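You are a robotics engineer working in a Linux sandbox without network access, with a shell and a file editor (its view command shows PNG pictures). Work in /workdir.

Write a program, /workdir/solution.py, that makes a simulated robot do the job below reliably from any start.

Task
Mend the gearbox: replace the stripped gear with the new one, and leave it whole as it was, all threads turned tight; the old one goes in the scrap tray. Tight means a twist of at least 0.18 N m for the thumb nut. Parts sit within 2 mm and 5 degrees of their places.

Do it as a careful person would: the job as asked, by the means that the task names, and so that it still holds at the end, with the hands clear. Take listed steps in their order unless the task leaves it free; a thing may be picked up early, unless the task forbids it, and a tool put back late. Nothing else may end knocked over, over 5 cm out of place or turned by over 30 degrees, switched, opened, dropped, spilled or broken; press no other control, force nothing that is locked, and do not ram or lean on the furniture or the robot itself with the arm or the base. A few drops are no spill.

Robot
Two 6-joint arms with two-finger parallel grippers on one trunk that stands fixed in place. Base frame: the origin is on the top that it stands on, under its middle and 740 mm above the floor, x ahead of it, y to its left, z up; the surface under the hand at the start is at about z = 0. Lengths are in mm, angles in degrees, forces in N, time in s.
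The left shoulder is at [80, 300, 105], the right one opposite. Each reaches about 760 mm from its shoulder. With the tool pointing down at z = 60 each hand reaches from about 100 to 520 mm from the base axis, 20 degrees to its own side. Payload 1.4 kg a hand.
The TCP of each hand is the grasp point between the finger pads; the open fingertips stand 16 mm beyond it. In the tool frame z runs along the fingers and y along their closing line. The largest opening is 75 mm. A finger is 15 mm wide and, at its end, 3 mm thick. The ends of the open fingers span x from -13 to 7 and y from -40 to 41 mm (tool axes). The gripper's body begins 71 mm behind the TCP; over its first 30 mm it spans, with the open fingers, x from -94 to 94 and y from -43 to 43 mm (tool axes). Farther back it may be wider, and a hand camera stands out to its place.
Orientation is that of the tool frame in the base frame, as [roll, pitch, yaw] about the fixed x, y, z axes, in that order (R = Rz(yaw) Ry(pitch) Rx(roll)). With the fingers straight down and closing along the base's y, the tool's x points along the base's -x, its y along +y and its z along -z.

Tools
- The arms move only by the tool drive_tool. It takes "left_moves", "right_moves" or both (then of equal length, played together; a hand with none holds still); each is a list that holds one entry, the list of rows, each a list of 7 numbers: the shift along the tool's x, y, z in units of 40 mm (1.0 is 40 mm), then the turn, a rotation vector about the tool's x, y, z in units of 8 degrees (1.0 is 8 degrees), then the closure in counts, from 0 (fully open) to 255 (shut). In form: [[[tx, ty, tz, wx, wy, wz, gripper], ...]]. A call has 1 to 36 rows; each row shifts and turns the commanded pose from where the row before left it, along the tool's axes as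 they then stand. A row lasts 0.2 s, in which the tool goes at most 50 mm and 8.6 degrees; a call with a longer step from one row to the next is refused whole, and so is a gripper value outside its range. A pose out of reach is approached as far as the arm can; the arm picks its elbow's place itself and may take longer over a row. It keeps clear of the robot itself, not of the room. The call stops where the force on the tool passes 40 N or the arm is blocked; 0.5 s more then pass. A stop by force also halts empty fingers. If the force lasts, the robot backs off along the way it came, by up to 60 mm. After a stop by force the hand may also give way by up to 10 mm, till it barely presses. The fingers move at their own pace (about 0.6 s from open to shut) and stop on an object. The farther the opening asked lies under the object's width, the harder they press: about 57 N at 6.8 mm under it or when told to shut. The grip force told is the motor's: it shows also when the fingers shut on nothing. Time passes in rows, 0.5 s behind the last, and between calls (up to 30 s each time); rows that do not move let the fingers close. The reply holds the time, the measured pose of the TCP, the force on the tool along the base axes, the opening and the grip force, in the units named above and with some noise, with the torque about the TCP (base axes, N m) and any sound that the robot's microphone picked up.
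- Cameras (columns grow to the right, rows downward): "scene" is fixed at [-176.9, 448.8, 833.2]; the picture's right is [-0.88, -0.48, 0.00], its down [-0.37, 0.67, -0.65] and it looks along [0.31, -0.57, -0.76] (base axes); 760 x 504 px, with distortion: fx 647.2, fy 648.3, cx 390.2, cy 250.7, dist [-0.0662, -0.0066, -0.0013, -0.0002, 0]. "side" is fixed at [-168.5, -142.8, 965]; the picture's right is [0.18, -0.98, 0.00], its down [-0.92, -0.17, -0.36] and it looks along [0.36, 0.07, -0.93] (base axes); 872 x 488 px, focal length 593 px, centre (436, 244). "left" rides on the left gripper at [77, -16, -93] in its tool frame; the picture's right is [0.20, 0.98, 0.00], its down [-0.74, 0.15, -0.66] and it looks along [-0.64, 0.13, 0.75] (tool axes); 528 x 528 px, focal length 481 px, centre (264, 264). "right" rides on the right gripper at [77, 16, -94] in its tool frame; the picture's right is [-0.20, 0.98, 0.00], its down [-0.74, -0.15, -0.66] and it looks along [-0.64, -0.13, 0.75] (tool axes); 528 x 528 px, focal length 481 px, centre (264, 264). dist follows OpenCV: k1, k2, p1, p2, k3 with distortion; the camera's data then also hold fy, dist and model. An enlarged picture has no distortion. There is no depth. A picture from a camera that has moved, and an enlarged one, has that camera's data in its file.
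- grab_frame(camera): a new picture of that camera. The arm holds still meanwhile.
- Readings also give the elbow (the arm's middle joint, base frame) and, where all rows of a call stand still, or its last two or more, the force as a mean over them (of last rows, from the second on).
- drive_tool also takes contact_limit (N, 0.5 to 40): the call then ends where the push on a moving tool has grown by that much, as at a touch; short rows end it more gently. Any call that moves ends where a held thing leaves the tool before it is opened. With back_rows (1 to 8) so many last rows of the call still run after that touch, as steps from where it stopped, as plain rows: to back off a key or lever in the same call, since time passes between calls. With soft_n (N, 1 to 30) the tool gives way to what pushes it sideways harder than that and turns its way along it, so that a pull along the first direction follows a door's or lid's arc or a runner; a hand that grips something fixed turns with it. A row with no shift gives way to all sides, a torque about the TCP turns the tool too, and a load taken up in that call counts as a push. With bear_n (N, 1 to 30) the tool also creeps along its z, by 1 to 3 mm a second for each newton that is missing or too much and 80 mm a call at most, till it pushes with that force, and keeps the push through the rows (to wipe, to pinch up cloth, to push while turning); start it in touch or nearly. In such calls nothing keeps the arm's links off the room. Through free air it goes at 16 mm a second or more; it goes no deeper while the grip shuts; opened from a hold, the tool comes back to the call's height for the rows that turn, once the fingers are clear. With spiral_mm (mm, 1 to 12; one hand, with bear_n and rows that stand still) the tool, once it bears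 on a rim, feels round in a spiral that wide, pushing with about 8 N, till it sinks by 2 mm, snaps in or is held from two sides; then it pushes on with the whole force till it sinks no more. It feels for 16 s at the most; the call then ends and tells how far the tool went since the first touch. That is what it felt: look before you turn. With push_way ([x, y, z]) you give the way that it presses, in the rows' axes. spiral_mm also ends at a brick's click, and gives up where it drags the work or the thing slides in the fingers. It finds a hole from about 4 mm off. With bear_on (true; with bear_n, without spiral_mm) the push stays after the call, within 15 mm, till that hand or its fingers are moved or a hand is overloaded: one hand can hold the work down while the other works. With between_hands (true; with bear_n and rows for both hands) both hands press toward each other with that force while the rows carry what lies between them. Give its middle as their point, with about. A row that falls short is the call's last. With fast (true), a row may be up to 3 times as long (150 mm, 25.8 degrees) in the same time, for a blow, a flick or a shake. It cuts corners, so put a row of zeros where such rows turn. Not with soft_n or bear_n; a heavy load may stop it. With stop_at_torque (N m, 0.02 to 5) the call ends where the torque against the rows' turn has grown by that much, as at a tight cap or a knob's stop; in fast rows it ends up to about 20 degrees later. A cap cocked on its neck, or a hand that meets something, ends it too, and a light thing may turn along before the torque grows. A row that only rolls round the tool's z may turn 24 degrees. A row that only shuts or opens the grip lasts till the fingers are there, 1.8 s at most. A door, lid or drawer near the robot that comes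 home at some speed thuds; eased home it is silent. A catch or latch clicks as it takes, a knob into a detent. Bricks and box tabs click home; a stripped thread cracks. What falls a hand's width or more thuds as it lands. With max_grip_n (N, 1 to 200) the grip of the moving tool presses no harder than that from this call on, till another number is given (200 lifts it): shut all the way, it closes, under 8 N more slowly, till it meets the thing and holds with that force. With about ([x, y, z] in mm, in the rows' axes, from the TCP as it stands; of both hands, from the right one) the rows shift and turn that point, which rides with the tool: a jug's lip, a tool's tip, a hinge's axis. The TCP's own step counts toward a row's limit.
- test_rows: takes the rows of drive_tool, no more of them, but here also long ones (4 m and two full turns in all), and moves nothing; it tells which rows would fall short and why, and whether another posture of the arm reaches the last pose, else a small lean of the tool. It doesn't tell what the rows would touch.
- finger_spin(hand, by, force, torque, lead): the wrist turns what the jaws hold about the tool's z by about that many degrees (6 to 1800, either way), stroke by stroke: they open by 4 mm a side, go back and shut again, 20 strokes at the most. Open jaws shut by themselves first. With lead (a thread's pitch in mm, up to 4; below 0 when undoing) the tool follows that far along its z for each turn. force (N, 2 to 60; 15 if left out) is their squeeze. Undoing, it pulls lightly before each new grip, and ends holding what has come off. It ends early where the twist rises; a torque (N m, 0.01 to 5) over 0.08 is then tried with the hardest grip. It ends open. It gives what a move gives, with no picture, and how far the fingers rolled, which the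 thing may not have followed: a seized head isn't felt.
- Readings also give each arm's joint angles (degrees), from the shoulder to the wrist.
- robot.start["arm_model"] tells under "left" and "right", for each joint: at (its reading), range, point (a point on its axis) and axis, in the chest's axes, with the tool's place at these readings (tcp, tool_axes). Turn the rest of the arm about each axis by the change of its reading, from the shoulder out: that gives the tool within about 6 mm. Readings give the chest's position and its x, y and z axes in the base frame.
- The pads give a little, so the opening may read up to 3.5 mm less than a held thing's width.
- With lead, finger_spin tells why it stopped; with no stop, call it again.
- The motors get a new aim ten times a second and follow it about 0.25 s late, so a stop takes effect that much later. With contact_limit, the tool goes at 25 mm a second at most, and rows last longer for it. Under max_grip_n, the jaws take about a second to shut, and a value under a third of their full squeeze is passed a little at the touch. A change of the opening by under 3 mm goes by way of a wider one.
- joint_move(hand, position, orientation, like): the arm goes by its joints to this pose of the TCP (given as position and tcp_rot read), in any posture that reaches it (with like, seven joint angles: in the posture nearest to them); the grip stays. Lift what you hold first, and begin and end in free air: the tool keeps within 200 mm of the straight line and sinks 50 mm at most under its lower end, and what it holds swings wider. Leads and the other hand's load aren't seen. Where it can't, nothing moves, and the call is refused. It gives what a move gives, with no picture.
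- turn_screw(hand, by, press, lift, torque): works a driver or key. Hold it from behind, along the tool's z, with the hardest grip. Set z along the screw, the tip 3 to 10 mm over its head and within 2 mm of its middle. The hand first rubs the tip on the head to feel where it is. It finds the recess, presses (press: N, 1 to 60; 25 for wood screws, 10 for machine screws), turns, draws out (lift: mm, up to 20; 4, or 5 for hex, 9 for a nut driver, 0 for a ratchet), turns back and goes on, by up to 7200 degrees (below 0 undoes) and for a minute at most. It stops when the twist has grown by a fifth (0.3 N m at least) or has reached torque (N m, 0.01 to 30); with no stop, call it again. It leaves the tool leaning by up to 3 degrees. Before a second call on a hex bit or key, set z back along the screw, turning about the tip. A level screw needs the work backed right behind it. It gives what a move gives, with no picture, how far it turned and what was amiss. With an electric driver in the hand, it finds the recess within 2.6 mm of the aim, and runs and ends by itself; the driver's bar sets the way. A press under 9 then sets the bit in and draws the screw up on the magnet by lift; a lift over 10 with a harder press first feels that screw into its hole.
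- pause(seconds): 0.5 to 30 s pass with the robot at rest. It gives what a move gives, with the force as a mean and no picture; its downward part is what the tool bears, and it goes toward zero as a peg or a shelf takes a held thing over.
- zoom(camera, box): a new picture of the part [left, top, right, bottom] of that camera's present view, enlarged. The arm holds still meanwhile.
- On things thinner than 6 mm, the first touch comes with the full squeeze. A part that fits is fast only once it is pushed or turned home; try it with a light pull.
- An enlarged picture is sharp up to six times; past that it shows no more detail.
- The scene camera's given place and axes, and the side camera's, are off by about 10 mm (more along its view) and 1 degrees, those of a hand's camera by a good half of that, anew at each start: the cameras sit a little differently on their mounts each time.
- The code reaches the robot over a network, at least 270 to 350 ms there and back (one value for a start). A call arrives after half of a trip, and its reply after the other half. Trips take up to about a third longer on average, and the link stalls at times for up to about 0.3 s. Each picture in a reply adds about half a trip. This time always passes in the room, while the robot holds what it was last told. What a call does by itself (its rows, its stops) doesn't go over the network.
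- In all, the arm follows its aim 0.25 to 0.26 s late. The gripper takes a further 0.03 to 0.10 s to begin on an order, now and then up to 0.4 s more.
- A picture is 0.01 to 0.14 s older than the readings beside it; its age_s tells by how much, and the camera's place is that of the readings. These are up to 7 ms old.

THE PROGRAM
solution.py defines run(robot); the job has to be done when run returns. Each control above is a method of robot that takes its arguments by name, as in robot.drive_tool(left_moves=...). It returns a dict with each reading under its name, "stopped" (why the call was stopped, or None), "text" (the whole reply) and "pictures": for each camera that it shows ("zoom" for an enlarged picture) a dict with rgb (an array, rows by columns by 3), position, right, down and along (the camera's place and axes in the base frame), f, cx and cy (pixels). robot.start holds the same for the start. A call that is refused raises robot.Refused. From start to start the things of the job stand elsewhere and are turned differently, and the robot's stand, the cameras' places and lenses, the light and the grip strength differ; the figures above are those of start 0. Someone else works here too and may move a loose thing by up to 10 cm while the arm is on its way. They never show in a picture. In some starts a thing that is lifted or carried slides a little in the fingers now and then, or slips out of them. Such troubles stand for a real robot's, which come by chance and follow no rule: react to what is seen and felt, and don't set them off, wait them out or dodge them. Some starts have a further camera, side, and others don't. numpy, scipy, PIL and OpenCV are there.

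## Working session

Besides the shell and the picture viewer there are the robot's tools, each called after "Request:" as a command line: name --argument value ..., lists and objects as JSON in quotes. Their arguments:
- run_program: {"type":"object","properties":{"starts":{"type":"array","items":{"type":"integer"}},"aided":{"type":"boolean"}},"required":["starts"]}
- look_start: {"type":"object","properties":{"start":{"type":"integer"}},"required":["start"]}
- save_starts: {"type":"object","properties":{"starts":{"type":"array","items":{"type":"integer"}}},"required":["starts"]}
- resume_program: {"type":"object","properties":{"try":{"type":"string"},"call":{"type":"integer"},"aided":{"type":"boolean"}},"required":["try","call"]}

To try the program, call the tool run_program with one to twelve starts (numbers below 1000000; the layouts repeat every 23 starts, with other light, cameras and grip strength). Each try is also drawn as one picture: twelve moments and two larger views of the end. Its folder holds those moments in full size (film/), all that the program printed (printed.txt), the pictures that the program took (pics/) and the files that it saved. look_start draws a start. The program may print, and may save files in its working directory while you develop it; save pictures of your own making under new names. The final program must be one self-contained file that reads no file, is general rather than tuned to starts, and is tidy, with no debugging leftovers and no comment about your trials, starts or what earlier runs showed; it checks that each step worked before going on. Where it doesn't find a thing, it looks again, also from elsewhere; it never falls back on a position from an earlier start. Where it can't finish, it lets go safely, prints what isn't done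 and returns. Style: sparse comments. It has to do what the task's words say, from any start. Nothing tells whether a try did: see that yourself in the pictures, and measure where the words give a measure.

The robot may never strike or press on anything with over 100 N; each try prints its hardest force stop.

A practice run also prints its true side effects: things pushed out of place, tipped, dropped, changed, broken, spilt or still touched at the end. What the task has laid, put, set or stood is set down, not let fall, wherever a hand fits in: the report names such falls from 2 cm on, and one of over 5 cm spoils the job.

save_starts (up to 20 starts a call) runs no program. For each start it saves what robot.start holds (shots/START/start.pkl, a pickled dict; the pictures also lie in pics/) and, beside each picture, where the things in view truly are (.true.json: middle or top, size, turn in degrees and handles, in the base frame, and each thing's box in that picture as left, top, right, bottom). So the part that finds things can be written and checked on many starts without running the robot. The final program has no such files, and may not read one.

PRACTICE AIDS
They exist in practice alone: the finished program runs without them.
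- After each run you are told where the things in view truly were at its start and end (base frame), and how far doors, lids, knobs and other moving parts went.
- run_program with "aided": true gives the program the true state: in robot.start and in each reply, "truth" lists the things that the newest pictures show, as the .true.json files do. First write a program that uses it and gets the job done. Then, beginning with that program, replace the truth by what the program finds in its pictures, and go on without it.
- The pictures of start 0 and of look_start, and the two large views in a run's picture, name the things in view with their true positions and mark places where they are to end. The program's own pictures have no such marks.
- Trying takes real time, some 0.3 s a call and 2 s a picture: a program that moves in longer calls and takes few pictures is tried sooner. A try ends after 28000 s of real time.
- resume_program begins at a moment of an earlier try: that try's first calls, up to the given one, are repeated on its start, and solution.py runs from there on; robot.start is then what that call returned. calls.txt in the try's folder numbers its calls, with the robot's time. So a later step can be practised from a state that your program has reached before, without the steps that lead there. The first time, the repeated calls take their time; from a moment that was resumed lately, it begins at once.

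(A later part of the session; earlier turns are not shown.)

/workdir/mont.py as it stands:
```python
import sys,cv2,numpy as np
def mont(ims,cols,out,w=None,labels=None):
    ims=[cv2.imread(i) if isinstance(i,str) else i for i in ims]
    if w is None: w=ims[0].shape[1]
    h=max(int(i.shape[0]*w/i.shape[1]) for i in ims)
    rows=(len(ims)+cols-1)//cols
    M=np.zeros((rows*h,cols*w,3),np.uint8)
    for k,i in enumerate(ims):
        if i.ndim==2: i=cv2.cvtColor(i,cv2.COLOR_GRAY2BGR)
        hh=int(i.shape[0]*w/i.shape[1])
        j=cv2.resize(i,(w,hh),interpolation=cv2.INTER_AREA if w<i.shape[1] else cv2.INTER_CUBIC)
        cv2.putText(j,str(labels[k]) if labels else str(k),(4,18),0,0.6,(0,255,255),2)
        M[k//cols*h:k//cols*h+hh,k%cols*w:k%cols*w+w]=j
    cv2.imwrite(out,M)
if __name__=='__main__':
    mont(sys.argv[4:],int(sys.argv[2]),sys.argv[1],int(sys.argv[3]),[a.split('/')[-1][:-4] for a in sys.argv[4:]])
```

```bash
cd /workdir && cat src/g_sight.py
```

```text
# ---------------------------------------------------------------- finding things

class Thing:
    """A thing of the job. Its patch is a colour, an area, a height and the radius of a ring within it."""

    def __init__(self, name, shape, patch, seat=None):
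        self.name, self.shape, self.patch, self.seat = name, shape, patch, seat
        self.pose = self.home = self.taken_at = None


class Bench:
    """The things of the job, and where the cameras last saw them."""

    def __init__(self, robot):
        self.robot = robot
        self.arms = [Arm(robot, hand) for hand in ("left", "right")]
        self.box = Thing("gearbox", Box(), ("amber", 950, 98, 6))
        self.nut = Thing("thumb nut", Nut(), ("amber", 950, 14, 6), 84.0)
        self.cover = Thing("cover", Cover(), ("black", 650, 12, 7), 68.0)
        self.old = Thing("stripped gear", Gear(16), ("amber", 1300, 9, 13), 46.0)
        self.new = Thing("new gear", Gear(16), ("white", 1350, 9, 13), 46.0)
        self.tray = Thing("scrap tray", Tray(), ("red", 12500, 18, 35))
        self.mounted = {part: shift(z=part.seat) for part in (self.old, self.cover, self.nut)}
        self.room = Room(self.arms, [self.box, self.nut, self.cover, self.old, self.new, self.tray])
        self.cameras = [name for name in ("scene", "side") if name in robot.start["pictures"]]
        self.overviews, self.lost = [], None

    def overview(self, pictures=None):
        for name in self.cameras:
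            view = View((pictures or self.robot.grab_frame(camera=name)["pictures"])[name])
            self.room.carve(view, name)
            self.overviews.append((name, view))

    def survey(self):
        self.overview(self.robot.start["pictures"])
        for arm in self.arms:
            arm.follow([np.r_[arm.q[0], PARKED[1:]], PARKED], pace=30.0)
            self.view(arm)
        self.find(self.box)
        self.box.home = self.box.pose
        on_top = put(self.box.pose, (0, 0, self.box.patch[2]))
        for name, view in self.overviews:
            for point, _ in view.patches(*self.box.patch[:3]):
                if norm(point - on_top) < 70:
                    self.room.misplaced[name] = (point - on_top)[:2]
        for swing in (25, -20, -65):
            with suppress(OutOfReach):
                self.go(self.fitter, [(0, [self.fitter.pose_at(np.r_[swing, PARKED[1:]])], None)])
                self.room.carve(self.view(self.fitter))

    def hints(self, thing):
        """Where the fixed cameras suggest a thing to be, the likeliest first."""
        self.overview()
        ring = 1.2 * thing.shape.blocks[0][0] + np.array([10, 18])
        found = []
        for age, (name, view) in enumerate(self.overviews[:-7:-1]):
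            for point, share in view.patches(*thing.patch[:3]):
                likely = view.share_around("mat", point * (1, 1, 0.4), ring) - 0.3 * abs(np.log(share))
                if likely > 0.1 and min(norm(point[:2] - arm.chain.foot) for arm in self.arms) < 480:
                    point[:2] -= self.room.misplaced.get(name, 0)
                    strayed = 0 if thing.pose is None else norm(point[:2] - thing.pose[:2, 3])
                    found.append((likely - 0.4 * (age >= len(self.cameras)) - strayed / 400, point))
        return [point for _, point in sorted(found, key=lambda f: -f[0])]

    def places_to_look(self, thing):
        """Where the thing was, the hints, and then the whole bench."""
        known = thing if thing.pose is not None else self.box
        last = np.array([200.0, 0.0]) if known.pose is None else known.pose[:2, 3]
        bench = sorted(product(range(-10, 400, 110), range(-550, 551, 110)), key=lambda p: norm(p - last))
        if thing.pose is not None:
            yield np.r_[last, thing.patch[2]]
        for k, point in enumerate([last, *bench]):
            if k % 5 == 0:
                yield from self.hints(thing)[:4]
            yield np.r_[point, thing.patch[2]]

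    def find(self, thing):
        tried = []
        for point in self.places_to_look(thing):
            if all(norm(point - other) > 35 for other in tried):
                tried.append(point)
                arm = self.nearest_arm(point)
                if self.gaze(arm, point) and self.look(arm, thing):
                    return
        raise Trouble(f"the {thing.name} is nowhere to be seen")

    def nearest_arm(self, point):
        return min(self.arms, key=lambda arm: norm(point[:2] - arm.chain.foot))

    @property
    def fitter(self):
        """The arm that works on the box."""
        return self.nearest_arm(self.box.home[:3, 3])

    def go(self, arm, plans, but=(), dearest=30.0):
        for other in self.arms:
            if other is not arm:
                self.room.park(other)
        return self.room.approach(arm, plans, but, dearest)

    def gaze(self, arm, point):
        """Bring a point into the clear upper part of the hand's picture."""
        if not arm.held:
            arm.open(WIDEST)
        plans = []
        rays = np.array([(0, -0.22, 0.98), (0, -0.36, 0.93), (-0.28, -0.3, 0.91), (0.28, -0.3, 0.91)])
        for yaw, lean, distance, ray in product(range(0, 360, 20), (-25, -10, 5, 20), (170, 215, 260), rays):
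            pose = shift(*point) @ turn(z=yaw) @ turn(y=lean) @ DOWN @ shift(*-put(arm.mount, distance * ray))
            plans.append((abs(lean) / 60 + abs(pose[2, 3] - 160) / 80 + 3 * norm(ray - rays[0]), [pose], None))
        try:
            self.go(arm, plans, dearest=7.0)
        except OutOfReach:
            return False
        return True

    def view(self, arm):
        """A picture from the hand; it also shows how a held part sits in the fingers."""
        view = arm.view()
        if arm.held:
            pose, score = refit(view, arm.held.shape, arm.pose @ arm.grip, 8.0, (3, 3, 3, 3, 3, 6))
            if score > 0.5:
                arm.grip = inv(arm.pose) @ pose
            view.blockers.append((arm.held.shape, arm.pose @ arm.grip))
        return view

    def outline(self, thing):
        if thing is not self.box:
            return thing.shape
        return Group(thing.shape, *((part.shape, seat) for part, seat in self.mounted.items()))

    def is_there(self, view, thing, pose, score):
        """A fit counts if it is good, near enough, and has the thing's colour where it should."""
        if score < (0.5 if tilt_of(pose) < 11 else 0.7) or view.scale(pose[:3, 3]) < 1.15:
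            return False
        if thing in (self.box, self.tray) or (thing is self.cover and self.nut in self.mounted):
            return True
        colour, _, height, radius = thing.patch
        ring = put(pose, circle(radius, height, 24)[:, :3])
        pixels = view.project(ring)[view.sees(ring)]
        return len(pixels) > 4 and view.sample(view.colours[colour].astype(np.float32), pixels).mean() > 0.3

    def sightings(self, view, thing):
        """Fits near where the thing was, then at the patches of its colour."""
        shape, (colour, area, height, _), span = self.outline(thing), thing.patch, 14.0
        if thing.pose is not None:
            yield silhouette(view, shape, colour, thing.pose) if thing is self.tray else refit(view, shape, thing.pose, 16.0)
        if thing is self.box and self.nut not in self.mounted:
            colour, area, height, span = ("black", 650, 80, 14.0) if self.cover in self.mounted else ("blue", 1900, 56, 60.0)
        period = thing.shape.period or 1
        for floor in (0, 60) if thing is self.lost else (0,):
            patches = sorted(view.patches(colour, area, floor + height, 1.1), key=lambda p: abs(np.log(p[1])))
            for (x, y, _), _ in patches[:3]:
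                if thing is self.tray:
                    yield max((silhouette(view, shape, colour, flat(x, y, yaw)) for yaw in (0, 60, 120)), key=lambda f: f[1])
                    continue
                guesses = [flat(x, y, yaw, floor) for yaw in np.arange(0, period, 3.75 if period < 90 else 6)]
                pose, score = locate(view, shape, guesses, span, LOOSE)
                if score > 0.2:
                    yield refit(view, shape, pose)

    def right_way_round(self, view, pose):
        """The box's x points to its blue gear. Once a part has been taken off, that is settled."""
        def merit(fit):
            ring = put(fit[0], circle(16, 54.5, 36, Box.neighbours[1][1])[:, :3])
            pixels = view.project(ring[view.sees(ring, [(shape, fit[0])])])
            blueness = np.median(view.sample(view.tones[1] - view.tones[0], pixels)) if len(pixels) > 5 else 0.2
            return fit[1] + 0.3 * np.clip(blueness, 0.1, 0.4)

        shape, ways = self.outline(self.box), [pose, pose @ turn(z=180)]
        if self.cover.taken_at is not None:
            return max(ways, key=lambda way: way[:3, 0] @ self.box.pose[:3, 0])
        return max((snap(view, shape, way, way, LOOSE) for way in ways), key=merit)[0]

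    def best_sighting(self, view, thing):
        best, top = None, 0.0
        for pose, score in self.sightings(view, thing):
            if score > top and self.is_there(view, thing, pose, score):
                best, top = pose, score
            if top > 0.68:
                break
        return best

    def look(self, arm, thing):
        """Take a picture and renew the thing's pose. Gives the view, or None if the thing is not in it."""
        view = self.view(arm)
        pose = self.best_sighting(view, thing)
        if pose is None:
            return None
        if thing is self.box:
            pose = self.right_way_round(view, pose)
        elif thing.pose is not None:
            pose = unturned(thing.shape, pose, thing.pose)
        on_mat = thing not in (self.old, self.tray) and tilt_of(pose) < 10 and abs(pose[2, 3]) < 25
        thing.pose = arm.learn(thing, pose) if on_mat else pose
        for part, seat in self.mounted.items():
            self.mount(part, seat)
        relearnt = thing.pose @ inv(pose)
        view.pose, view.blockers = relearnt @ view.pose, [(s, relearnt @ p) for s, p in view.blockers]
        if arm.held is not self.cover:
            self.room.carve(view)
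        return view

    def mount(self, part, seat):
        self.mounted[part] = seat
        part.pose = self.box.pose @ seat

    def look_at_box(self, arm):
        view = self.look(arm, self.box) or self.look(arm, self.box)
        if not view:
            raise Slipped(self.box, "the gearbox is not where it was")
        return view

    def seat_of(self, view, part):
        """How a part sits on the shaft, in the box's frame, or None if it is not there."""
        slack = (0.15, 0.15, 4, 0.5, 0.5, 1) if part is self.nut else (0.5, 0.5, 4, 2, 2, 6)
        view.blockers += [(thing.shape, thing.pose) for thing in (self.box, *self.mounted)]
        view.blockers = [(shape, pose) for shape, pose in view.blockers if shape is not part.shape]
        yaws = (0,) if part is self.nut else (-3, 0, 3) if part is self.cover else (-7.5, 0, 7.5)
        guesses = [self.box.pose @ flat(0, 0, yaw, part.seat + z) for yaw in yaws for z in (0, 2, 4, 6, 8)]
        pose, score = max((snap(view, part.shape, g, g, slack, (5, 3, 3)) for g in guesses), key=lambda f: f[1])
        return inv(self.box.pose) @ pose if score > 0.7 or self.is_there(view, part, pose, score) else None

    def meshing_yaw(self, view):
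        """The yaw that the blue gear's teeth ask of the middle gear."""
        teeth, x = Box.neighbours[1]
        gear = Gear(teeth)
        guesses = [self.box.pose @ flat(x, 0, k * gear.period / 6, self.new.seat) for k in range(6)]
        fits = [snap(view, gear, g, g, (0.4, 0.4, 0.3, 0.2, 0.2, 6), (5, 3, 3)) for g in guesses]
        phase = yaw_of(inv(self.box.pose) @ max(fits, key=lambda f: f[1])[0])
        return -wrap(phase - gear.period / 2, gear.period) * self.new.shape.period / gear.period

    def trace(self, thing, arm):
        """Find a thing that has gone astray; a part may have dropped onto the shaft."""
        self.mounted.pop(thing, None)
        if thing is not self.box and norm((thing.pose - self.box.pose)[:2, 3]) < 40:
            self.gaze(arm, put(self.box.pose, (0, 0, 70)))
            seat = self.seat_of(self.look_at_box(arm), thing)
            if seat is not None:
                self.mount(thing, seat)
                return
        thing.pose = flat(*thing.pose[:2, 3], yaw_of(thing.pose))
        self.find(thing)
        if thing is not self.box and norm((thing.pose - self.box.pose)[:2, 3]) < 6:
            self.mount(thing, flat(0, 0, yaw_of(inv(self.box.pose) @ thing.pose), thing.pose[2, 3]))
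```

```bash
cd /workdir && cat src/h_job.py
```

```text
# ---------------------------------------------------------------- handling loose parts

def hold(part, yaw, lean=0.0):
    """The tool's pose for gripping a part, in the part's frame."""
    return flat(0, 0, yaw, part.shape.grip_height - 10 + abs(lean) / 12) @ turn(y=lean) @ shift(z=10) @ DOWN


def backed(tool, distance):
    return tool @ shift(-distance / 5, 0, -distance)


class Handling(Bench):
    def pick_up(self, arm, part, yaws=None):
        """Grip a part at the best of some yaws (cost, yaw) and lift it a little."""
        def lying():
            middle = put(part.pose, (0, 0, part.shape.middle))
            return upright(part.pose) if tilt_of(part.pose) > 5 else shift(*middle) @ shift(z=-part.shape.middle)

        plans = []
        for (cost, yaw), lean, edge in product(yaws or [(0, y) for y in range(0, 360, 10)], range(-40, 33, 8), (0, 4)):
            grip = hold(part, yaw, lean) @ shift(-edge)
            plans.append((cost + abs(lean) ** 0.35 + edge / 2, [lying() @ backed(grip, 35), lying() @ grip], grip))
        arm.open(part.shape.grip_width + 20)
        grip, expected = self.go(arm, plans, [part]), part.pose
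        for height in (15, 0):
            if not self.look(arm, part):
                self.find(part)
                raise Moved(f"the {part.name} was not where it had been")
            if norm((part.pose - expected)[:2, 3]) > 12:
                raise Moved(f"the {part.name} was not where it had been")
            arm.settle(lying() @ backed(grip, height), 1.5 if height else 1.0, 2 if height else 3)
        arm.shut(part)
        arm.follow(arm.line(backed(arm.pose, 22)), pace=12.0)
        self.view(arm)

    def bring_over(self, arm, spots, but=()):
        """Carry the held part over the best of some spots (cost, pose). Gives the tool's pose that stands it there."""
        part, plans = arm.held, []
        a, b, _ = part.shape.blocks[0]
        for (cost, spot), yaw in product(spots, range(0, 360, 180 if a > b else 20)):
            low = arm.eased(spot @ turn(z=yaw) @ inv(arm.grip))
            stands = low @ arm.grip
            low = shift(*(spot - stands)[:3, 3]) @ shift(z=norm(stands[2, :2] * (a, b))) @ low
            plans.append((cost + tilt_of(stands) * a / 150, [arm.eased(shift(z=45) @ low), low], low))
        return self.go(arm, plans, but)

    def set_down(self, arm, low):
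        part = arm.held
        arm.follow(arm.line(shift(z=22) @ low), pace=15.0)
        for _ in range(4):
            before = arm.pose[2, 3]
            arm.feel(shift(z=-10) @ low)
            if not low[2, 3] + 3 < arm.pose[2, 3] < before - 1:
                break
        if arm.pose[2, 3] > low[2, 3] + 12:
            raise Trouble(f"the {part.name} met something on its way down")
        part.pose = arm.pose @ arm.grip
        arm.open(part.shape.grip_width + 16)
        arm.rise(35)
        if not self.look(arm, part):
            raise Slipped(part, f"the {part.name} did not stay where it was put")

    def lay_aside(self, arm):
        """Stand the held part on the mat. The roomiest spot is kept for the cover."""
        arms, near, booked = {arm, self.fitter}, self.box.pose[:3, 3], []
        if self.cover in self.mounted:
            booked = [(spot, (100, 58, 1)) for _, spot in self.room.free_spots(self.cover, arms, near)[:1]]
        self.set_down(arm, self.bring_over(arm, self.room.free_spots(arm.held, arms, near, booked)))

    def fetch(self, part, yaws=None):
        """Get a loose part into the fitter's hand, upright."""
        reach = 425
        for _ in range(7):
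            for arm in self.arms:
                if arm is self.fitter and arm.held is part and tilt_of(DOWN @ arm.grip) < 7:
                    return
                if arm.held:
                    self.lay_aside(arm)
                    reach += 30
            if part.pose is None:
                self.find(part)
            arm = self.fitter
            if norm(part.pose[:2, 3] - arm.chain.foot) > reach:
                arm = self.nearest_arm(part.pose[:3, 3])
            with suppress(Moved):
                try:
                    self.pick_up(arm, part, yaws and yaws())
                except OutOfReach:
                    self.pick_up(next(other for other in self.arms if other is not arm), part)
        raise Trouble(f"the {part.name} could not be fetched")


# ---------------------------------------------------------------- parts on the shaft

class Fitting(Handling):
    def on_shaft(self, z, yaw=0.0):
        return upright(self.box.pose) @ flat(0, 0, yaw, z)

    def go_to_box(self, arm, plans):
        """Prefer plans in which the camera looks across the box."""
        plans = [(cost + 0.3 * (poses[0][:3, 0] @ self.box.pose[:3, 0]) ** 2, poses, label)
                 for cost, poses, label in plans]
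        return self.go(arm, plans, [self.box, *self.mounted])

    def holding_at(self, arm, z, yaw, x=0.0, y=0.0):
        """The tool's pose that puts the held part at a pose in the box's frame."""
        return self.box.pose @ flat(x, y, yaw, z) @ inv(arm.grip)

    def held_in_box(self, arm):
        return inv(self.box.pose) @ arm.pose @ arm.grip

    def lift_off(self, part):
        arm = self.fitter
        arm.open(part.shape.grip_width + 14)
        grips = [hold(part, yaw) for yaw in range(0, 360, 10)]
        grip = self.go_to_box(arm, [(0, [self.on_shaft(z) @ g for z in (Box.stud + 8, part.seat)], g) for g in grips])
        for lift in (14, 0):
            view = self.look_at_box(arm)
            seat = self.seat_of(view, part) if self.mounted[part][2, 3] > part.seat else None
            if seat is not None:
                self.mount(part, seat)
            arm.settle(self.on_shaft(self.mounted[part][2, 3] + lift) @ grip, 0.8, 3)
        arm.shut(part)
        del self.mounted[part]
        part.taken_at = yaw_of(inv(arm.grip) @ DOWN)
        self.draw_up(arm)

    def draw_up(self, arm):
        for _ in range(5):
            free = arm.feel(self.holding_at(arm, Box.stud + 8, yaw_of(self.held_in_box(arm))), 9.0, 5.0)
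            self.view(arm)
            if free and self.held_in_box(arm)[2, 3] > Box.stud + 3:
                return
        raise Trouble(f"the {arm.held.name} sticks on the shaft")

    def line_up(self, arm, z, yaw):
        """Bring the held part onto the shaft's axis, at a yaw in the box's frame."""
        for _ in range(3):
            self.look_at_box(arm)
            off = twist(inv(self.holding_at(arm, z, yaw)) @ arm.pose)
            if norm(off[:2]) < 0.7 and abs(off[2]) < 2.0 and norm(off[3:]) < 0.8:
                return
            arm.settle(self.holding_at(arm, z, yaw), 0.5, 3)

    def wriggle(self, arm, z, yaw, size):
        """Circle and rock the held part a little, under a light push."""
        swing = size * (0.7 if arm.held is self.cover else 3.0)
        poses = [self.holding_at(arm, z, yaw + swing * np.sin(a / 2), *size * np.sin(a / 4) * np.r_[np.cos(a), np.sin(a)])
                 for a in np.linspace(0, 4 * np.pi, 17)]
        arm.drive([arm.joints(pose) for pose in poses], bear_n=3)

    def lower(self, arm, seat, yaw):
        """Work the held part down the shaft to a height."""
        last, size = np.inf, 1.5
        for _ in range(9):
            arm.feel(self.holding_at(arm, seat - 4, yaw), 4.5)
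            self.look_at_box(arm)
            z = self.held_in_box(arm)[2, 3]
            if z < seat + 1.0:
                return
            size = 1.5 if z < last - 1.5 else min(size + 0.7, 3.6)
            self.wriggle(arm, z, yaw, size)
            last = z
        raise Trouble(f"the {arm.held.name} does not go down to its seat")

    def slide_on(self, part, yaws):
        """Put the held part over the stud and down to its seat, at one of these yaws."""
        arm = self.fitter
        yaw = self.go_to_box(arm, [(0, [self.holding_at(arm, z, y) for z in (Box.stud + 14, part.seat)], y) for y in yaws])
        if part is self.new:
            yaw += self.meshing_yaw(self.look_at_box(arm))
        self.line_up(arm, Box.stud + 5, yaw)
        self.lower(arm, part.seat, yaw)
        arm.open(part.shape.grip_width + 14)
        self.mount(part, flat(0, 0, yaw, part.seat))
        arm.follow(arm.line(self.holding_at(arm, Box.stud + 4, yaw)), pace=15.0)

    def is_seated(self, part):
        """Look at a mounted part from where the hand is."""
        seat = self.seat_of(self.look_at_box(self.fitter), part)
        if seat is None:
            raise Slipped(part, f"the {part.name} is not on the shaft")
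        self.mount(part, seat)
        askew = abs(wrap(yaw_of(seat), 180)) if part is self.cover else 0
        return seat[2, 3] < part.seat + 1.5 and tilt_of(seat) < 3 and askew < 3

    # ---- the thumb nut

    def reach_for_nut(self, grip):
        """Go over the stud with room to turn. Gives the yaws at the two ends of a stroke."""
        plans = []
        for middle, half in product(range(0, 360, 10), (75, 55, 35)):
            stops = ((106, 0), (106, half), (84, half), (84, 0), (84, -half))
            poses = [self.on_shaft(z, middle + yaw) @ grip for z, yaw in stops]
            plans.append(((75 - half) / 20, poses, (middle - half, middle + half)))
        return self.go_to_box(self.fitter, plans)

    def nut_height(self, arm):
        seat = self.seat_of(self.look_at_box(arm), self.nut)
        if seat is None:
            raise Slipped(self.nut, "the thumb nut is not on the stud")
        self.mount(self.nut, shift(z=seat[2, 3]))
        return seat[2, 3]

    def straddle_nut(self, arm, undoing):
        """Look from both ends of the stroke, then put the open fingers around the nut."""
        grip = hold(self.nut, 0)
        arm.open(Nut.grip_width + 16)
        start, end = self.reach_for_nut(grip)[::1 if undoing else -1]
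        self.look_at_box(arm)
        for yaw in (end, (start + end) / 2, start):
            arm.follow(arm.line(self.on_shaft(108, yaw) @ grip))
            self.look_at_box(arm)
        z = self.nut_height(arm)
        arm.settle(self.on_shaft(z, start) @ grip)
        arm.shut(self.nut)
        return z, start, end

    def turn_nut(self, arm, angle, spin=20.0, **options):
        """Turn the held nut along its thread, whose pitch is 1 mm. Tells whether it went all the way."""
        yaws = np.linspace(0, angle, int(np.ceil(abs(angle) / spin)) + 1)[1:]
        axis = shift(*(arm.pose @ arm.grip)[:3, 3])
        aims = [arm.joints(axis @ flat(0, 0, yaw, yaw / 360) @ inv(axis) @ arm.pose) for yaw in yaws]
        arm.watched = None
        return arm.drive(aims, fast=spin > 8, **options)

    def regrip(self, arm, z, start):
        """Let go of the nut, turn the open fingers back and grip it again."""
        grip, back = hold(self.nut, 0), wrap(start - yaw_of(arm.pose @ DOWN))
        yaws = np.linspace(start - back, start, int(abs(back) / 20) + 2)[1:]
        aims = [arm.q, *(arm.joints(self.on_shaft(z, yaw) @ grip) for yaw in yaws)]
        arm.drive([*aims, aims[-1]], [Nut.grip_width + 16] * len(aims) + [Nut.grip_width - 8.5], fast=True)
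        arm.grip = inv(grip)

    def comes_off(self, arm):
        """Pull lightly on the held nut."""
        before = arm.pose
        for limit in (5.0, 7.0):
            arm.feel(shift(*8 * self.box.pose[:3, 2]) @ before, limit, 1.5)
            if (arm.pose - before)[2, 3] > 3.5:
                return True
        return False

    def unscrew(self):
        arm = self.fitter
        z, start, end = self.straddle_nut(arm, True)
        for count in range(1, int(11 * 360 / (end - start))):
            self.turn_nut(arm, end - start)
            z += (end - start) / 360
            if z > Box.stud - 2.0 and self.comes_off(arm):
                del self.mounted[self.nut]
                self.draw_up(arm)
                return
            self.regrip(arm, z, start)
            if count % 3 == 0:
                z = (z + self.nut_height(arm)) / 2
        raise Trouble("the thumb nut does not come off")

    def start_nut(self):
        """Stand the held nut on the stud and turn it till the thread holds it."""
        arm = self.fitter
        end, start = self.reach_for_nut(inv(arm.grip))
        for attempt in range(4):
            yaw = start - yaw_of(self.box.pose)
            self.line_up(arm, Box.stud + 4, yaw)
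            arm.feel(self.holding_at(arm, Box.stud - 6, yaw), 3.0, 1.5)
            if attempt:
                self.wriggle(arm, self.held_in_box(arm)[2, 3], yaw, 1 + 0.6 * attempt)
            self.turn_nut(arm, max(end - start, -100), 7.0, bear_n=3)
            if not self.comes_off(arm):
                self.mount(self.nut, shift(z=Box.stud - 1))
                arm.open(Nut.grip_width + 16)
                arm.rise(20)
                return
        raise Trouble("the thumb nut does not take the thread")

    def twist_felt(self, arm):
        """Turn the held nut on a little and read the torque that stays against it."""
        self.turn_nut(arm, -6, 6.0)
        return np.mean([arm.torque[2], *(self.robot.pause(seconds=0.5)[f"{arm.hand}_torque"][2] for _ in range(2))])

    def draw_tight(self, arm, idle):
        """Nudge the nut on till it twice resists with the twist asked for. Tells whether it did."""
        last = 0.0
        for count in range(10):
            felt = self.twist_felt(arm) - idle
            if min(felt, last) > TIGHT or felt > 1.7 * TIGHT:
                return True
            if count and max(felt, last) < 0.05:
                break
            last = felt
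        return False

    def tighten(self):
        arm, idle = self.fitter, [0.03]
        z, start, end = self.straddle_nut(arm, False)
        for count in range(1, int(9 * 360 / (start - end)) + 8):
            free = self.turn_nut(arm, end - start, 20.0 if z > self.nut.seat + 1 else 7.5, stop_at_torque=0.16)
            if free:
                idle.append(arm.torque[2])
                z = max(z - (start - end) / 360, self.nut.seat)
            self.regrip(arm, z, start)
            if count % 3 == 0 or not free:
                z = (z + self.nut_height(arm)) / 2
            if not free and z < self.nut.seat + 1.5:
                if self.draw_tight(arm, max(np.median(idle), 0)):
                    arm.open(Nut.grip_width + 16)
                    arm.rise(22)
                    return
                self.regrip(arm, z, start)
        raise Trouble("the thumb nut does not get tight")


# ---------------------------------------------------------------- the job

class Job(Fitting):
    def lies_clear(self, part):
        """On the mat, and away from the box."""
        a, b, _ = part.shape.blocks[0]
        rim = put(part.pose, rounded(a, b, 5, 0)[:, :3])
        return part.pose[2, 3] < 30 and to_block(rim, self.box.pose, *Box.blocks[0]).min() > 3

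    def lies_in_tray(self, part):
        return in_block(put(inv(self.tray.pose) @ part.pose, (0, 0, 10)), 50, 35, 0, 28)

    def put_aside(self, part):
        if self.fitter.held is not part and not self.lies_clear(part):
            self.fetch(part)
        if self.fitter.held:
            self.lay_aside(self.fitter)

    def remove_nut(self):
        if self.nut in self.mounted:
            self.unscrew()
        self.put_aside(self.nut)

    def remove_cover(self):
        if self.cover in self.mounted:
            self.lift_off(self.cover)
        self.put_aside(self.cover)

    def scrap_old_gear(self):
        arm = self.fitter
        if self.tray.pose is None:
            self.find(self.tray)
        if self.old in self.mounted:
            self.lift_off(self.old)
        elif arm.held is not self.old and not self.lies_in_tray(self.old):
            self.fetch(self.old)
        if arm.held:
            for _ in range(3):
                expected = self.tray.pose
                floor = flat(*expected[:2, 3], yaw_of(expected), Tray.floor)
                low = self.bring_over(arm, [(abs(x) / 50, floor @ shift(x)) for x in (0, -24, 24)], [self.tray])
                if not self.look(arm, self.tray):
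                    self.find(self.tray)
                elif norm((self.tray.pose - expected)[:2, 3]) < 7:
                    self.set_down(arm, low)
                    break
        if arm.held or not self.lies_in_tray(self.old):
            raise Trouble("the stripped gear did not get into the tray")

    def fit(self, part, yaws, grips=None):
        if part in self.mounted:
            self.lift_off(part)
        self.fetch(part, grips)
        self.slide_on(part, yaws)
        if not self.is_seated(part):
            raise Trouble(f"the {part.name} does not sit as it should")

    def fit_new_gear(self):
        self.fit(self.new, np.arange(0, 360, self.new.shape.period))

    def fit_cover(self):
        """Gripped as when it was taken off, it can go back the same way round."""
        self.fit(self.cover, [0], lambda: [((off / 25) ** 2, yaw_of(self.cover.pose) + self.cover.taken_at + off)
                                           for off in range(-40, 41, 10)])

    def fit_nut(self):
        if self.nut not in self.mounted:
            self.fetch(self.nut)
            self.start_nut()
        self.tighten()

    def check_box(self):
        self.gaze(self.fitter, put(self.box.pose, (0, 0, self.nut.seat)))
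        if not (self.is_seated(self.nut) and self.is_seated(self.cover)):
            raise Trouble("the thumb nut is tight, but the box is not shut")

    def clear_hands(self):
        for arm in self.arms:
            self.room.park(arm)

    def back_off(self):
        """Get the hands, with what they carry, out of whatever they were at."""
        for arm in self.arms:
            if arm.held in self.mounted or (not arm.held and arm.squeeze > 3):
                arm.open(min(arm.width + 12, WIDEST))
            over_box = norm((arm.pose - self.box.pose)[:2, 3]) < 100 if self.box.pose is not None else False
            if over_box and arm.held and norm(self.held_in_box(arm)[:2, 3]) < 4:
                self.draw_up(arm)
            elif arm.pose[2, 3] < (125 if over_box else 55):
                arm.rise((130 if over_box else 60) - arm.pose[2, 3])

    def attempt(self, step):
        trouble = None
        for _ in range(6):
            try:
                if trouble:
                    self.back_off()
                if isinstance(trouble, OutOfReach) and self.fitter.held:
                    self.lay_aside(self.fitter)
                if self.lost:
                    self.trace(self.lost, self.fitter)
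                    self.lost = None
                return step()
            except (Trouble, self.robot.Refused) as error:
                trouble = error
                self.room.shunned += [arm.q for arm in self.arms if abs(arm.q - PARKED).max() > 20]
                if isinstance(error, Bumped):
                    self.room.berth = min(self.room.berth + 10, 45)
                if isinstance(error, Slipped):
                    self.lost = error.part
        raise Trouble(str(trouble))

    def let_go(self):
        with suppress(Trouble, self.robot.Refused):
            self.back_off()
        for arm in self.arms:
            with suppress(Trouble, self.robot.Refused):
                if arm.held:
                    self.lay_aside(arm)
            with suppress(Trouble, self.robot.Refused):
                if arm.held:
                    arm.feel(shift(z=-arm.pose[2, 3]) @ arm.pose)
                    arm.open(arm.width + 14)
                    arm.rise(40)
                self.room.park(arm)

    def steps(self):
        return [(self.survey, "find the gearbox"),
                (self.remove_nut, "take off the thumb nut"),
                (self.remove_cover, "take off the cover"),
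                (self.scrap_old_gear, "put the stripped gear in the scrap tray"),
                (self.fit_new_gear, "fit the new gear"),
                (self.fit_cover, "put the cover back"),
                (self.fit_nut, "screw the thumb nut tight"),
                (self.check_box, "make sure that the box is shut"),
                (self.clear_hands, "take the hands away")]


def run(robot):
    job = Job(robot)
    steps = job.steps()
    for done, (step, _) in enumerate(steps):
        try:
            job.attempt(step)
        except Trouble as trouble:
            job.let_go()
            print(f"Stopped, as {trouble}. Not done: {'; '.join(what for _, what in steps[done:])}.")
            return
    print("The gearbox is mended and the stripped gear is in the scrap tray.")
```

```bash
cd /workdir && cat dev/debug.py dev/lib.py build.sh lg.sh sm.sh; ls runs/026_start15 | head -50
```

```text
# ======================= development only
import pickle, time, traceback, sys, os
np.set_printoptions(precision=1, suppress=True, linewidth=220)
LOG = None
T0 = time.time()
def say(*a):
    print(f'[{Spy.n} {Spy.t:.0f}]', *a, file=LOG, flush=True)
class Spy:
    n = 0; t = 0; truth = None; pic = 0
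    def __init__(s, robot): s.r = robot; s.start = robot.start; s.Refused = robot.Refused
    def __getattr__(s, name):
        if name.startswith('__'): raise AttributeError(name)
        def call(**kw):
            Spy.n += 1
            r = getattr(s.r, name)(**kw)
            Spy.t = r.get('time', Spy.t); Spy.last = r
            if name not in ('test_rows', 'grab_frame', 'zoom'):
                h = 'left' if 'left_moves' in kw or kw.get('hand') == 'left' else 'right'
                ex = [l[:130] for l in r['text'].split('\n') if not l.startswith(('left_', 'right_', 'chest', 'time', 'right joints allow', 'left joints allow', 'stops so far', 'truth'))]
                who = '<'.join(f.name for f in traceback.extract_stack()[-3:-7:-1] if f.name not in ('follow', '<genexpr>', 'w'))
                say('  ', h[0], who, len(kw.get(h + '_moves', [[]])[0]), *[f'{k}={v}' for k, v in kw.items() if 'moves' not in k], 'p', np.array(r[h + '_position']), 'F', np.array(r[h + '_force']), 'Tz', r[h + '_torque'][2], 'w', r[h + '_gripper_width'], r[h + '_finger_force'], *ex)
            return r
        return call
def overlay(view, items, name):
    k = 2; im = cv2.resize(view.rgb[..., ::-1], None, fx=k, fy=k, interpolation=cv2.INTER_CUBIC)
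    for shape, pose in items:
        e = visible_edges(view, shape, pose)
        for u in (view.project(put(pose, e[:, :3])) + .5) * k - .5: cv2.circle(im, (int(u[0] * 8), int(u[1] * 8)), 9, (255, 0, 255), -1, cv2.LINE_AA, 3)
    cv2.imwrite(f'o{Spy.n:03d}_{name}.jpg', im, [1, 70])
Tray.edges = lambda s, eye: rounded(65, 50, 10, 30)
Tray.inside = lambda s, p: p[..., 0] > 1e9
def spy(cls, name, after):
    f = getattr(cls, name, None)
    if f is None: return
    def w(*a, **k):
        t = time.process_time(); r = f(*a, **k); Spy.cpu = round(time.process_time() - t, 1); after(r, *a, **k); return r
    setattr(cls, name, w)
def six(p): return None if p is None else np.r_[p[:3, 3], np.degrees(p[:2, 2]), yaw_of(p)]
def _there(r, s, view, thing, pose, score): Spy.score = round(float(score), 2); r or say('   not there', thing.name, six(pose), Spy.score)
def _look(r, s, arm, thing, *a, **k):
    say('look', arm.hand[0], thing.name, six(thing.pose) if r else 'NOT SEEN', getattr(Spy, 'score', 0), 'err', arm.errors[:9], 'cpu', Spy.cpu, *(('sits', six(inv(s.box.pose) @ arm.pose @ arm.grip)) if arm.held and thing is s.box else ()))
    if r and OVER: overlay(r, [(s.outline(thing), thing.pose)] + r.blockers[1:], thing.name.split()[-1])
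spy(Bench, 'is_there', _there); spy(Bench, 'look', _look)
spy(Bench, 'view', lambda r, s, arm, *a: arm.held and say('grip', arm.held.name, six(DOWN @ arm.grip)))
spy(Bench, 'seat_of', lambda r, s, v, part, *a: say('seat', part.name, six(r), Spy.score))
spy(Bench, 'meshing_yaw', lambda r, *a: say('mesh', np.array(r)))
spy(Bench, 'hints', lambda r, s, t: say('hints', t.name, *[p[:2].round() for p in r[:6]]))
spy(Arm, 'find_mount', lambda r, s, p: say('mount', s.hand, twist(s.mount @ inv(s.given_mount)), round(s.mount_score, 2)))
spy(Arm, 'settle', lambda r, s, goal, *a, **k: say('settled', twist(inv(goal) @ s.pose)))
spy(Arm, 'objection', lambda r, *a: r and say('   no:', r[22:150]))
spy(Room, 'ranked', lambda r, s, arm, *a: say('ranked', arm.hand[0], len(r), np.array([p[0] for p in r[:4]]), arm.joints(r[0][1][0]).round() if r else '', 'cpu', Spy.cpu))
spy(Room, 'route', lambda r, s, arm, *a: say('route z', *[round(arm.pose_at(q)[2, 3]) for q in r], 'worst', round(max([s.crowding(arm, q) for q in r], default=-1), 1), 'cpu', Spy.cpu))
spy(Room, 'free_spots', lambda r, s, *a: (say('spots', *[(round(float(c), 1), *p[:2, 3].tolist()) for c, p in r[:3]]), cv2.imwrite('heights.png', np.clip(s.heights[::-1, ::-1], 0, 255).astype(np.uint8))))
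spy(Job, 'twist_felt', lambda r, *a: say('TWIST', round(r, 3)))
spy(Job, 'wriggle', lambda r, s, arm, z, yaw, size: say('WRIGGLE', round(z, 1), size, six(s.held_in_box(arm))))
_ti = Trouble.__init__
def _tinit(s, *a): _ti(s, *a); say('TROUBLE', type(s).__name__, *a, '<'.join(f.name for f in traceback.extract_stack()[-2:-8:-1] if f.name not in ('w', '__init__')))
Trouble.__init__ = _tinit
Spy.__reduce__ = lambda s: (int, ())
class _P(pickle.Pickler):
    def persistent_id(s, o): return o.__name__ if isinstance(o, type) and globals().get(o.__name__) is o and o.__module__ == Job.__module__ else None
class _U(pickle.Unpickler):
    def persistent_load(s, n): return globals()[n]
def keep(job, name):
    job.room.field = None
    for _, v in job.overviews:
        for k in ('tones', 'colours', 'slopes'): v.__dict__.pop(k, None)
    with open(f'state_{name}.pkl', 'wb') as f: _P(f).dump((job, Spy.n))
    say('=====', name, 'call', Spy.n, 'real', round(time.time() - T0))
def run(robot):
    global LOG
    LOG = open('log.txt', 'w'); robot = Spy(robot)
    try:
        if RESUME:
            job, Spy.n = _U(open(f'/workdir/runs/{RESUME[0]}/state_{RESUME[1]}.pkl', 'rb')).load()
            for o in (job, *job.arms): o.robot = robot
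            for k, v in Room(job.arms, job.room.things).__dict__.items(): job.room.__dict__.setdefault(k, v)
            if 'exp' in globals(): return exp(job, robot)
        else: job = Job(robot)
        steps = [s for s, _ in job.steps()]; names = [s.__name__ for s in steps]
        for step in steps[names.index(RESUME[1]) if RESUME else 0:]:
            keep(job, step.__name__)
            if step.__name__ == UNTIL: return
            try: job.attempt(step)
            except Trouble as e:
                say('GAVE UP', e); print('GAVE UP', e); job.let_go(); return
        keep(job, 'end')
    except Exception:
        say('CRASH', traceback.format_exc()); print(traceback.format_exc()[-300:])
import glob,sys,json,pickle,time,os
sys.path.insert(0,'/workdir')
for _f in sorted(glob.glob('/workdir/src/[a-y]_*.py')): exec(compile(open(_f).read(),_f,'exec'))
from mont import mont
from tr import truth
np.set_printoptions(precision=2,suppress=True,linewidth=200)
def loadpic(f):
    p={k:np.array(v) if isinstance(v,list) else v for k,v in json.load(open(f[:-4]+'.json')).items()};p['rgb']=cv2.imread(f)[...,::-1].copy();return p
def start(s): return pickle.load(open(f'/workdir/shots/{s}/start.pkl','rb'))
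def tool(r,h): return frame(Rotation.from_euler('xyz',r[h+'_tcp_rot'],degrees=True).as_matrix(),r[h+'_position'])
def MOUNT(h):
    s=1 if h=='right' else -1
    return camera_pose(dict(position=[77.45,16*s,-92.9],right=[-.2028*s,.9792,0],down=[-.7385,-.1529*s,-.6567],along=[-.643,-.1332*s,.7542]))
def over(view,items,k=2,crop=None):
    im=cv2.resize(view.rgb[...,::-1],None,fx=k,fy=k,interpolation=cv2.INTER_CUBIC);U=[]
    for shape,pose in items:
        e=visible_edges(view,shape,pose)
        for u in (view.project(put(pose,e[:,:3]))+.5)*k-.5:
            U.append(u);cv2.circle(im,(int(round(u[0]*8)),int(round(u[1]*8))),7,(255,0,255),-1,cv2.LINE_AA,3)
    if crop and U:
        U=np.array(U);c=(U.min(0)+U.max(0))/2;r=int((U.max(0)-U.min(0)).max()+2*crop);im=cv2.getRectSubPix(im,(r,r),tuple(c))
    return im
def bundle(views,poses,priors,slack,make,g,gs,iters=(4,3,3,3,3,3)):
    "joint fit of geometry g and poses; make(g,i) gives the shape"
    g=np.array(g,float);g0=g.copy();n=len(g)
    for reach in iters:
        H=np.diag(1/np.square(gs*np.ones(n)));b=-H@(g-g0);keep=[];sc=[]
        for i,v in enumerate(views):
            sh=make(g,i);eye=put(inv(poses[i]),v.pose[:3,3]);E=sh.edges(eye);ok=v.sees(put(poses[i],E[:,:3]),[(sh,poses[i])]);E=E[ok]
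            px,nr=drawn(v,E,poses[i]);off,sure=edge_peaks(v,px,nr,reach,sh.faint)
            w=sure*np.exp(-.5*(off/(reach*.35))**2);w/=w.sum(1,keepdims=True)+.15;W=w.sum(1);r=w@off;sc.append(W.mean())
            Jp=np.array([((v.project(put(poses[i]@untwist(e),E[:,:3]))-px)*nr).sum(1) for e in 1e-3*np.eye(6)]).T*1e3
            Jg=np.array([((v.project(put(poses[i],make(g+e,i).edges(eye)[ok,:3]))-px)*nr).sum(1) for e in 1e-6*np.eye(n)]).T*1e6
            S=np.diag(1/np.square(slack,dtype=float));A=(Jp.T*W)@Jp+S;B=(Jp.T*W)@Jg;a=Jp.T@r-S@twist(inv(priors[i])@poses[i])
            H+=(Jg.T*W)@Jg-B.T@inv(A)@B;b+=Jg.T@r-B.T@inv(A)@a;keep.append((A,B,a))
        dg=inv(H)@b;g+=dg
        for i,(A,B,a) in enumerate(keep): poses[i]=poses[i]@untwist(inv(A)@(a-B@dg))
    return g,np.sqrt(np.diag(inv(H))),np.array(sc)
class _U(pickle.Unpickler):
    def persistent_load(s, n): return globals()[n]
def state(run,name):
    j=_U(open(f'/workdir/runs/{run}/state_{name}.pkl','rb')).load()[0]
    for k, v in Room(j.arms, j.room.things).__dict__.items(): j.room.__dict__.setdefault(k, v)
    return j
def mapim(job,marks=(),k=4):
    r=job.room;r.to_clutter(np.zeros((1,3)));H=(r.field<0).sum(2)*10;im=cv2.applyColorMap(np.clip(H*255/300,0,255).astype(np.uint8),cv2.COLORMAP_JET);im[H==0]=(90,90,90);im[r.heights==0]=(60,90,60)
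    im=cv2.resize(im[::-1,::-1],None,fx=k,fy=k,interpolation=cv2.INTER_NEAREST)
    px=lambda p:(int((r.CELLS[1]-.5-(p[1]-r.CORNER[1])/10)*k),int((r.CELLS[0]-.5-(p[0]-r.CORNER[0])/10)*k))
    for a in job.arms: cv2.circle(im,px(a.chain.foot),4,(255,255,255),-1);cv2.circle(im,px(a.chain.foot),39*k,(200,200,200),1)
    for pose,(a,b,_),c in [(t.pose,t.shape.blocks[0],(255,255,255)) for t in r.things if t.pose is not None]+[(p,s,(255,0,255)) for p,s in marks]:
        cv2.polylines(im,[np.array([px(p) for p in put(pose,[(a,b,0),(a,-b,0),(-a,-b,0),(-a,b,0)])])],True,c,1)
    return im
#!/bin/bash
# build.sh [run state [until [extra file]]]
cd /workdir
{ cat src/[a-y]_*.py dev/debug.py; if [ -n "$1" ]; then echo "RESUME=('$1','$2')"; else echo "RESUME=None"; fi; echo "UNTIL='$3'"; echo "OVER=${OVER:-1}"; [ -n "$4" ] && cat $4; } > solution.py
python3 -c "compile(open('solution.py').read(),'s','exec')"
#!/bin/bash
# lg.sh run [from-pattern] [width] : log without plain moves
awk -v p="${2:-=====}" '$0~p{f=1} f' /workdir/runs/$1*/log.txt | sed 's/stopped in row \([0-9]*\) ([a-z ]*): the force on the tool changed.*/TOUCH \1/; s/  */ /g; s/\[ /[/g; s/ \]/]/g; s/ err \[[^]]*\] cpu [0-9.]*//; s/<run[^ ]*//' | cut -c1-${3:-150}
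#!/bin/bash
# sm.sh NNN : summary of a batch
for d in /workdir/runs/$1*; do echo "== $(basename $d): $(grep -h '=====' $d/log.txt | sed 's/^\[\([0-9]*\) \([0-9]*\)\] ===== \([a-z_]*\).*/\3@\1/' | tr '\n' ' ')"; grep -h "TROUBLE\|GAVE\|CRASH\|NOT SEEN\|crack\|thud\|leant" $d/log.txt | sed 's/<attempt.*//; s/<run<.*//; s/ err \[.*//' | cut -c1-140 | head -${2:-8}; echo "   $(grep -h 'TWIST\|WRIGGLE' $d/log.txt | awk '{print substr($3,1,1) $4}' | tr '\n' ' ')"; done
calls.txt
film
film.png
heights.png
log.txt
o010_gearbox.jpg
o027_gearbox.jpg
o029_gearbox.jpg
o031_gearbox.jpg
o033_gearbox.jpg
o034_gearbox.jpg
o043_gearbox.jpg
o050_gearbox.jpg
o057_gearbox.jpg
o064_gearbox.jpg
o082_nut.jpg
o087_gearbox.jpg
o091_gearbox.jpg
o103_cover.jpg
o110_tray.jpg
o115_gearbox.jpg
o118_gearbox.jpg
o128_tray.jpg
o133_gear.jpg
o142_gear.jpg
o150_gear.jpg
o160_gear.jpg
o167_gear.jpg
o177_gear.jpg
o184_gear.jpg
o193_gear.jpg
o200_gear.jpg
o209_gear.jpg
o216_gear.jpg
o226_gear.jpg
o233_gear.jpg
o243_gear.jpg
o250_gear.jpg
o260_gear.jpg
o267_gear.jpg
o277_gear.jpg
o284_gear.jpg
o293_gear.jpg
o300_gear.jpg
o310_gear.jpg
o317_gear.jpg
o326_gear.jpg
o333_gear.jpg
o342_gear.jpg
o349_gear.jpg
```

```bash
cd /workdir && ./lg.sh 026_start15 "^.1(3[3-9]|4[0-9]|5[0-5]) " 200 | head -70
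```

```text
[133 242] look l stripped gear [206.9 390. 1.3 1.7 -1.2 129.4] 0.81
[133 242] ===== fit_new_gear call 133 real 279
[135 242] hints new gear [158. -108.] [158. -108.] [158. -108.] [-4. 52.] [-4. 52.] [-4. 52.]
[135 242] ranked l 1 [0.2] [-40. -15. 105. 78. 90. -0.] cpu 0.1
[136 242] route z 84 105 128 151 174 worst 0.0 cpu 0.0
[138 247] l travel<approach<park 4 p [215.2 431.2 177.7] F [-0.3 -0.8 -0.7] Tz 0.01 w 33.9 0.0
[138 247] ranked r 478 [0.6 0.6 0.6 0.6] [67. -27. 121. 76. 91. 7.] cpu 0.3
[139 247] route z 173 171 168 166 163 160 157 154 150 147 143 139 worst 0.0 cpu 0.1
[141 252] r travel<approach<go 13 p [115.6 -164.5 139.7] F [0.1 0.2 0.2] Tz 0.07 w 74.7 0.1
[142 252] look r new gear [156.6 -109.8 -0.1 -0.2 -0.2 16.4] 0.87
[143 254] l open<pick_up<fetch<fit 1 p [214.8 431.7 177.8] F [0.3 -0.4 0.5] Tz -0.01 w 37.8 0.0
[143 254] ranked r 1 [0.2] [-40. -15. 105. 78. 90. -0.] cpu 0.1
[144 254] route z 144 148 151 155 158 161 164 166 169 171 174 176 worst 0.0 cpu 0.1
[146 258] r travel<approach<park 13 p [216.8 -430.6 175.3] F [0.8 0.4 -0.9] Tz -0.04 w 74.7 0.1
[146 258] ranked l 338 [0.2 0.2 0.2 0.2] [81. 43. 59. 78. 88. -43.] cpu 0.4
[147 258] route z 176 175 174 172 195 192 188 184 180 175 170 165 159 153 147 141 135 128 121 115 108 101 68 61 worst 0.1 cpu 0.9
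[149 266] l travel<approach<go 24 p [150.5 -113.1 62.8] F [-0.4 0.7 -0.3] Tz 0.02 w 37.8 0.0
[150 266] look l new gear [148.5 -109.6 2.5 0.2 0.2 12.7] 0.91
[151 268] l settle<pick_up 2 p [147.9 -111. 43.8] F [0.3 -1. 0.] Tz 0.03 w 37.8 0.1
[152 269] l settle<pick_up 1 p [146.4 -110.1 45.3] F [0.2 -1.9 0.1] Tz -0.02 w 37.8 0.1
[152 269] settled [-0.3 -0.2 0.1 0.2 0. -0.]
[153 269] not there new gear [145.9 -110.3 3.1 -0. 0.7 12.5] 0.85
[153 269] not there new gear [145.9 -110.3 3.2 -0. 0.7 12.5] 0.85
[153 269] look l new gear NOT SEEN 0.85
[153 269] ranked l 1 [0.2] [-40. -15. 105. 78. 90. -0.] cpu 0.1
[154 269] route z 76 83 91 98 106 113 120 127 133 140 171 177 183 189 194 199 204 208 212 191 194 196 173 174 worst 0.0 cpu 0.4
[156 277] l travel<approach<park 24 p [215. 430. 172.9] F [0.2 0.7 -0.3] Tz 0.02 w 37.8 0.0
[156 277] ranked r 480 [0.6 0.6 0.6 0.6] [70. -28. 122. 76. 92. 10.] cpu 0.3
[157 277] route z 173 171 169 166 163 160 157 154 151 147 143 139 worst 0.0 cpu 0.1
[159 282] r travel<approach<go 13 p [107.6 -163.8 138.] F [-0.2 -0.2 -1.] Tz 0.01 w 74.7 0.1
[160 282] look r new gear [157.2 -109.8 0.2 -0.1 -0. 16.1] 0.88
[160 282] TROUBLE Moved the new gear was not where it had been pick_up<fetch<fit<fit_new_gear<attempt
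[160 282] ranked r 1 [0.2] [-40. -15. 105. 78. 90. -0.] cpu 0.1
[161 282] route z 142 146 150 154 157 160 163 166 169 171 174 176 worst 0.0 cpu 0.1
[163 287] r travel<approach<park 13 p [215. -430.7 176.8] F [0.4 0.6 -0.3] Tz -0.01 w 74.7 0.2
[163 287] ranked l 336 [0.2 0.2 0.2 0.2] [81. 43. 59. 78. 88. -43.] cpu 0.4
[164 287] route z 171 171 170 169 192 189 185 182 178 173 168 163 158 152 146 140 134 128 121 114 108 101 68 61 worst 0.1 cpu 1.0
[166 295] l travel<approach<go 23 p [154.7 -111.5 67.5] F [0.2 -0.8 -0.2] Tz -0.05 w 37.8 0.1
[167 295] look l new gear [148.3 -109.8 2.3 0.2 0.4 12.6] 0.89
[168 297] l settle<pick_up 2 p [146.5 -111.9 43.7] F [0. -1.3 -0.4] Tz 0.01 w 37.8 0.0
[169 298] l settle<pick_up 1 p [145.8 -111.3 44.3] F [0.9 -1.7 -0.4] Tz 0.0 w 37.8 0.1
[169 298] settled [-1.3 0.3 1.4 0.1 0.1 0.2]
[170 298] not there new gear [146.5 -110.2 2.9 -0.2 0.6 12.6] 0.84
[170 298] not there new gear [146.5 -110.2 2.9 -0.2 0.6 12.6] 0.84
[170 298] look l new gear NOT SEEN 0.84
[170 298] ranked l 1 [0.2] [-40. -15. 105. 78. 90. -0.] cpu 0.1
[171 298] route z 75 82 90 98 105 112 119 126 133 139 171 177 183 189 194 199 204 208 212 191 194 196 173 173 worst 0.0 cpu 0.4
[173 306] l travel<approach<park 24 p [215.6 429.3 176.1] F [-1.1 -0.3 0.9] Tz -0.01 w 37.8 0.1
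[173 306] ranked r 481 [0.6 0.6 0.6 0.6] [70. -28. 122. 76. 92. 10.] cpu 0.3
[174 306] route z 175 172 170 167 164 161 158 155 151 147 143 139 worst 0.0 cpu 0.1
[176 311] r travel<approach<go 13 p [109.1 -165.9 140.1] F [0.6 -0.2 1.3] Tz -0.01 w 74.7 0.0
[177 311] look r new gear [156.6 -109.8 -0.1 -0.1 -0.1 16.3] 0.89
[177 311] TROUBLE Moved the new gear was not where it had been pick_up<fetch<fit<fit_new_gear<attempt
[177 311] ranked r 1 [0.2] [-40. -15. 105. 78. 90. 0.] cpu 0.1
[178 311] route z 144 148 152 155 158 161 164 167 169 172 174 176 worst 0.0 cpu 0.1
[180 316] r travel<approach<park 13 p [216.8 -429.6 176.1] F [-0.7 -0.1 -1.2] Tz 0.02 w 74.7 0.0
[180 316] ranked l 336 [0.2 0.2 0.2 0.2] [81. 43. 59. 78. 88. -43.] cpu 0.4
[181 316] route z 174 174 173 171 194 191 187 183 179 174 169 164 159 153 147 141 135 128 121 115 108 100 68 61 worst 0.1 cpu 0.7
[183 324] l travel<approach<go 24 p [154.6 -114. 67.2] F [-0.2 -1.2 0.1] Tz 0.02 w 37.8 0.0
[184 324] look l new gear [147.8 -109.7 1.7 -0.1 0.4 12.6] 0.91
[185 326] l settle<pick_up 2 p [146.7 -110.2 44.8] F [0.2 -2.1 0.3] Tz -0.02 w 37.8 0.1
[185 326] settled [0.5 0.7 0.6 0.2 0.2 0.3]
[186 326] not there new gear [146.1 -110.4 2.3 -0.1 0.5 12.5] 0.82
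[186 326] not there new gear [146.1 -110.4 2.3 -0.1 0.6 12.5] 0.83
[186 326] look l new gear NOT SEEN 0.83
[186 326] ranked l 1 [0.2] [-40. -15. 105. 78. 90. 0.] cpu 0.1
[187 326] route z 74 82 90 97 105 112 119 126 132 139 170 176 182 188 193 199 203 208 212 190 193 196 172 173 worst 0.0 cpu 0.4
[189 334] l travel<approach<park 24 p [217.2 430.6 174.8] F [0.1 0.5 1.2] Tz 0.03 w 37.8 0.1
[189 334] ranked r 482 [0.6 0.6 0.6 0.6] [71. -28. 122. 76. 92. 10.] cpu 0.3
[190 334] route z 174 172 169 166 164 161 158 154 151 147 143 139 worst 0.0 cpu 0.1
```

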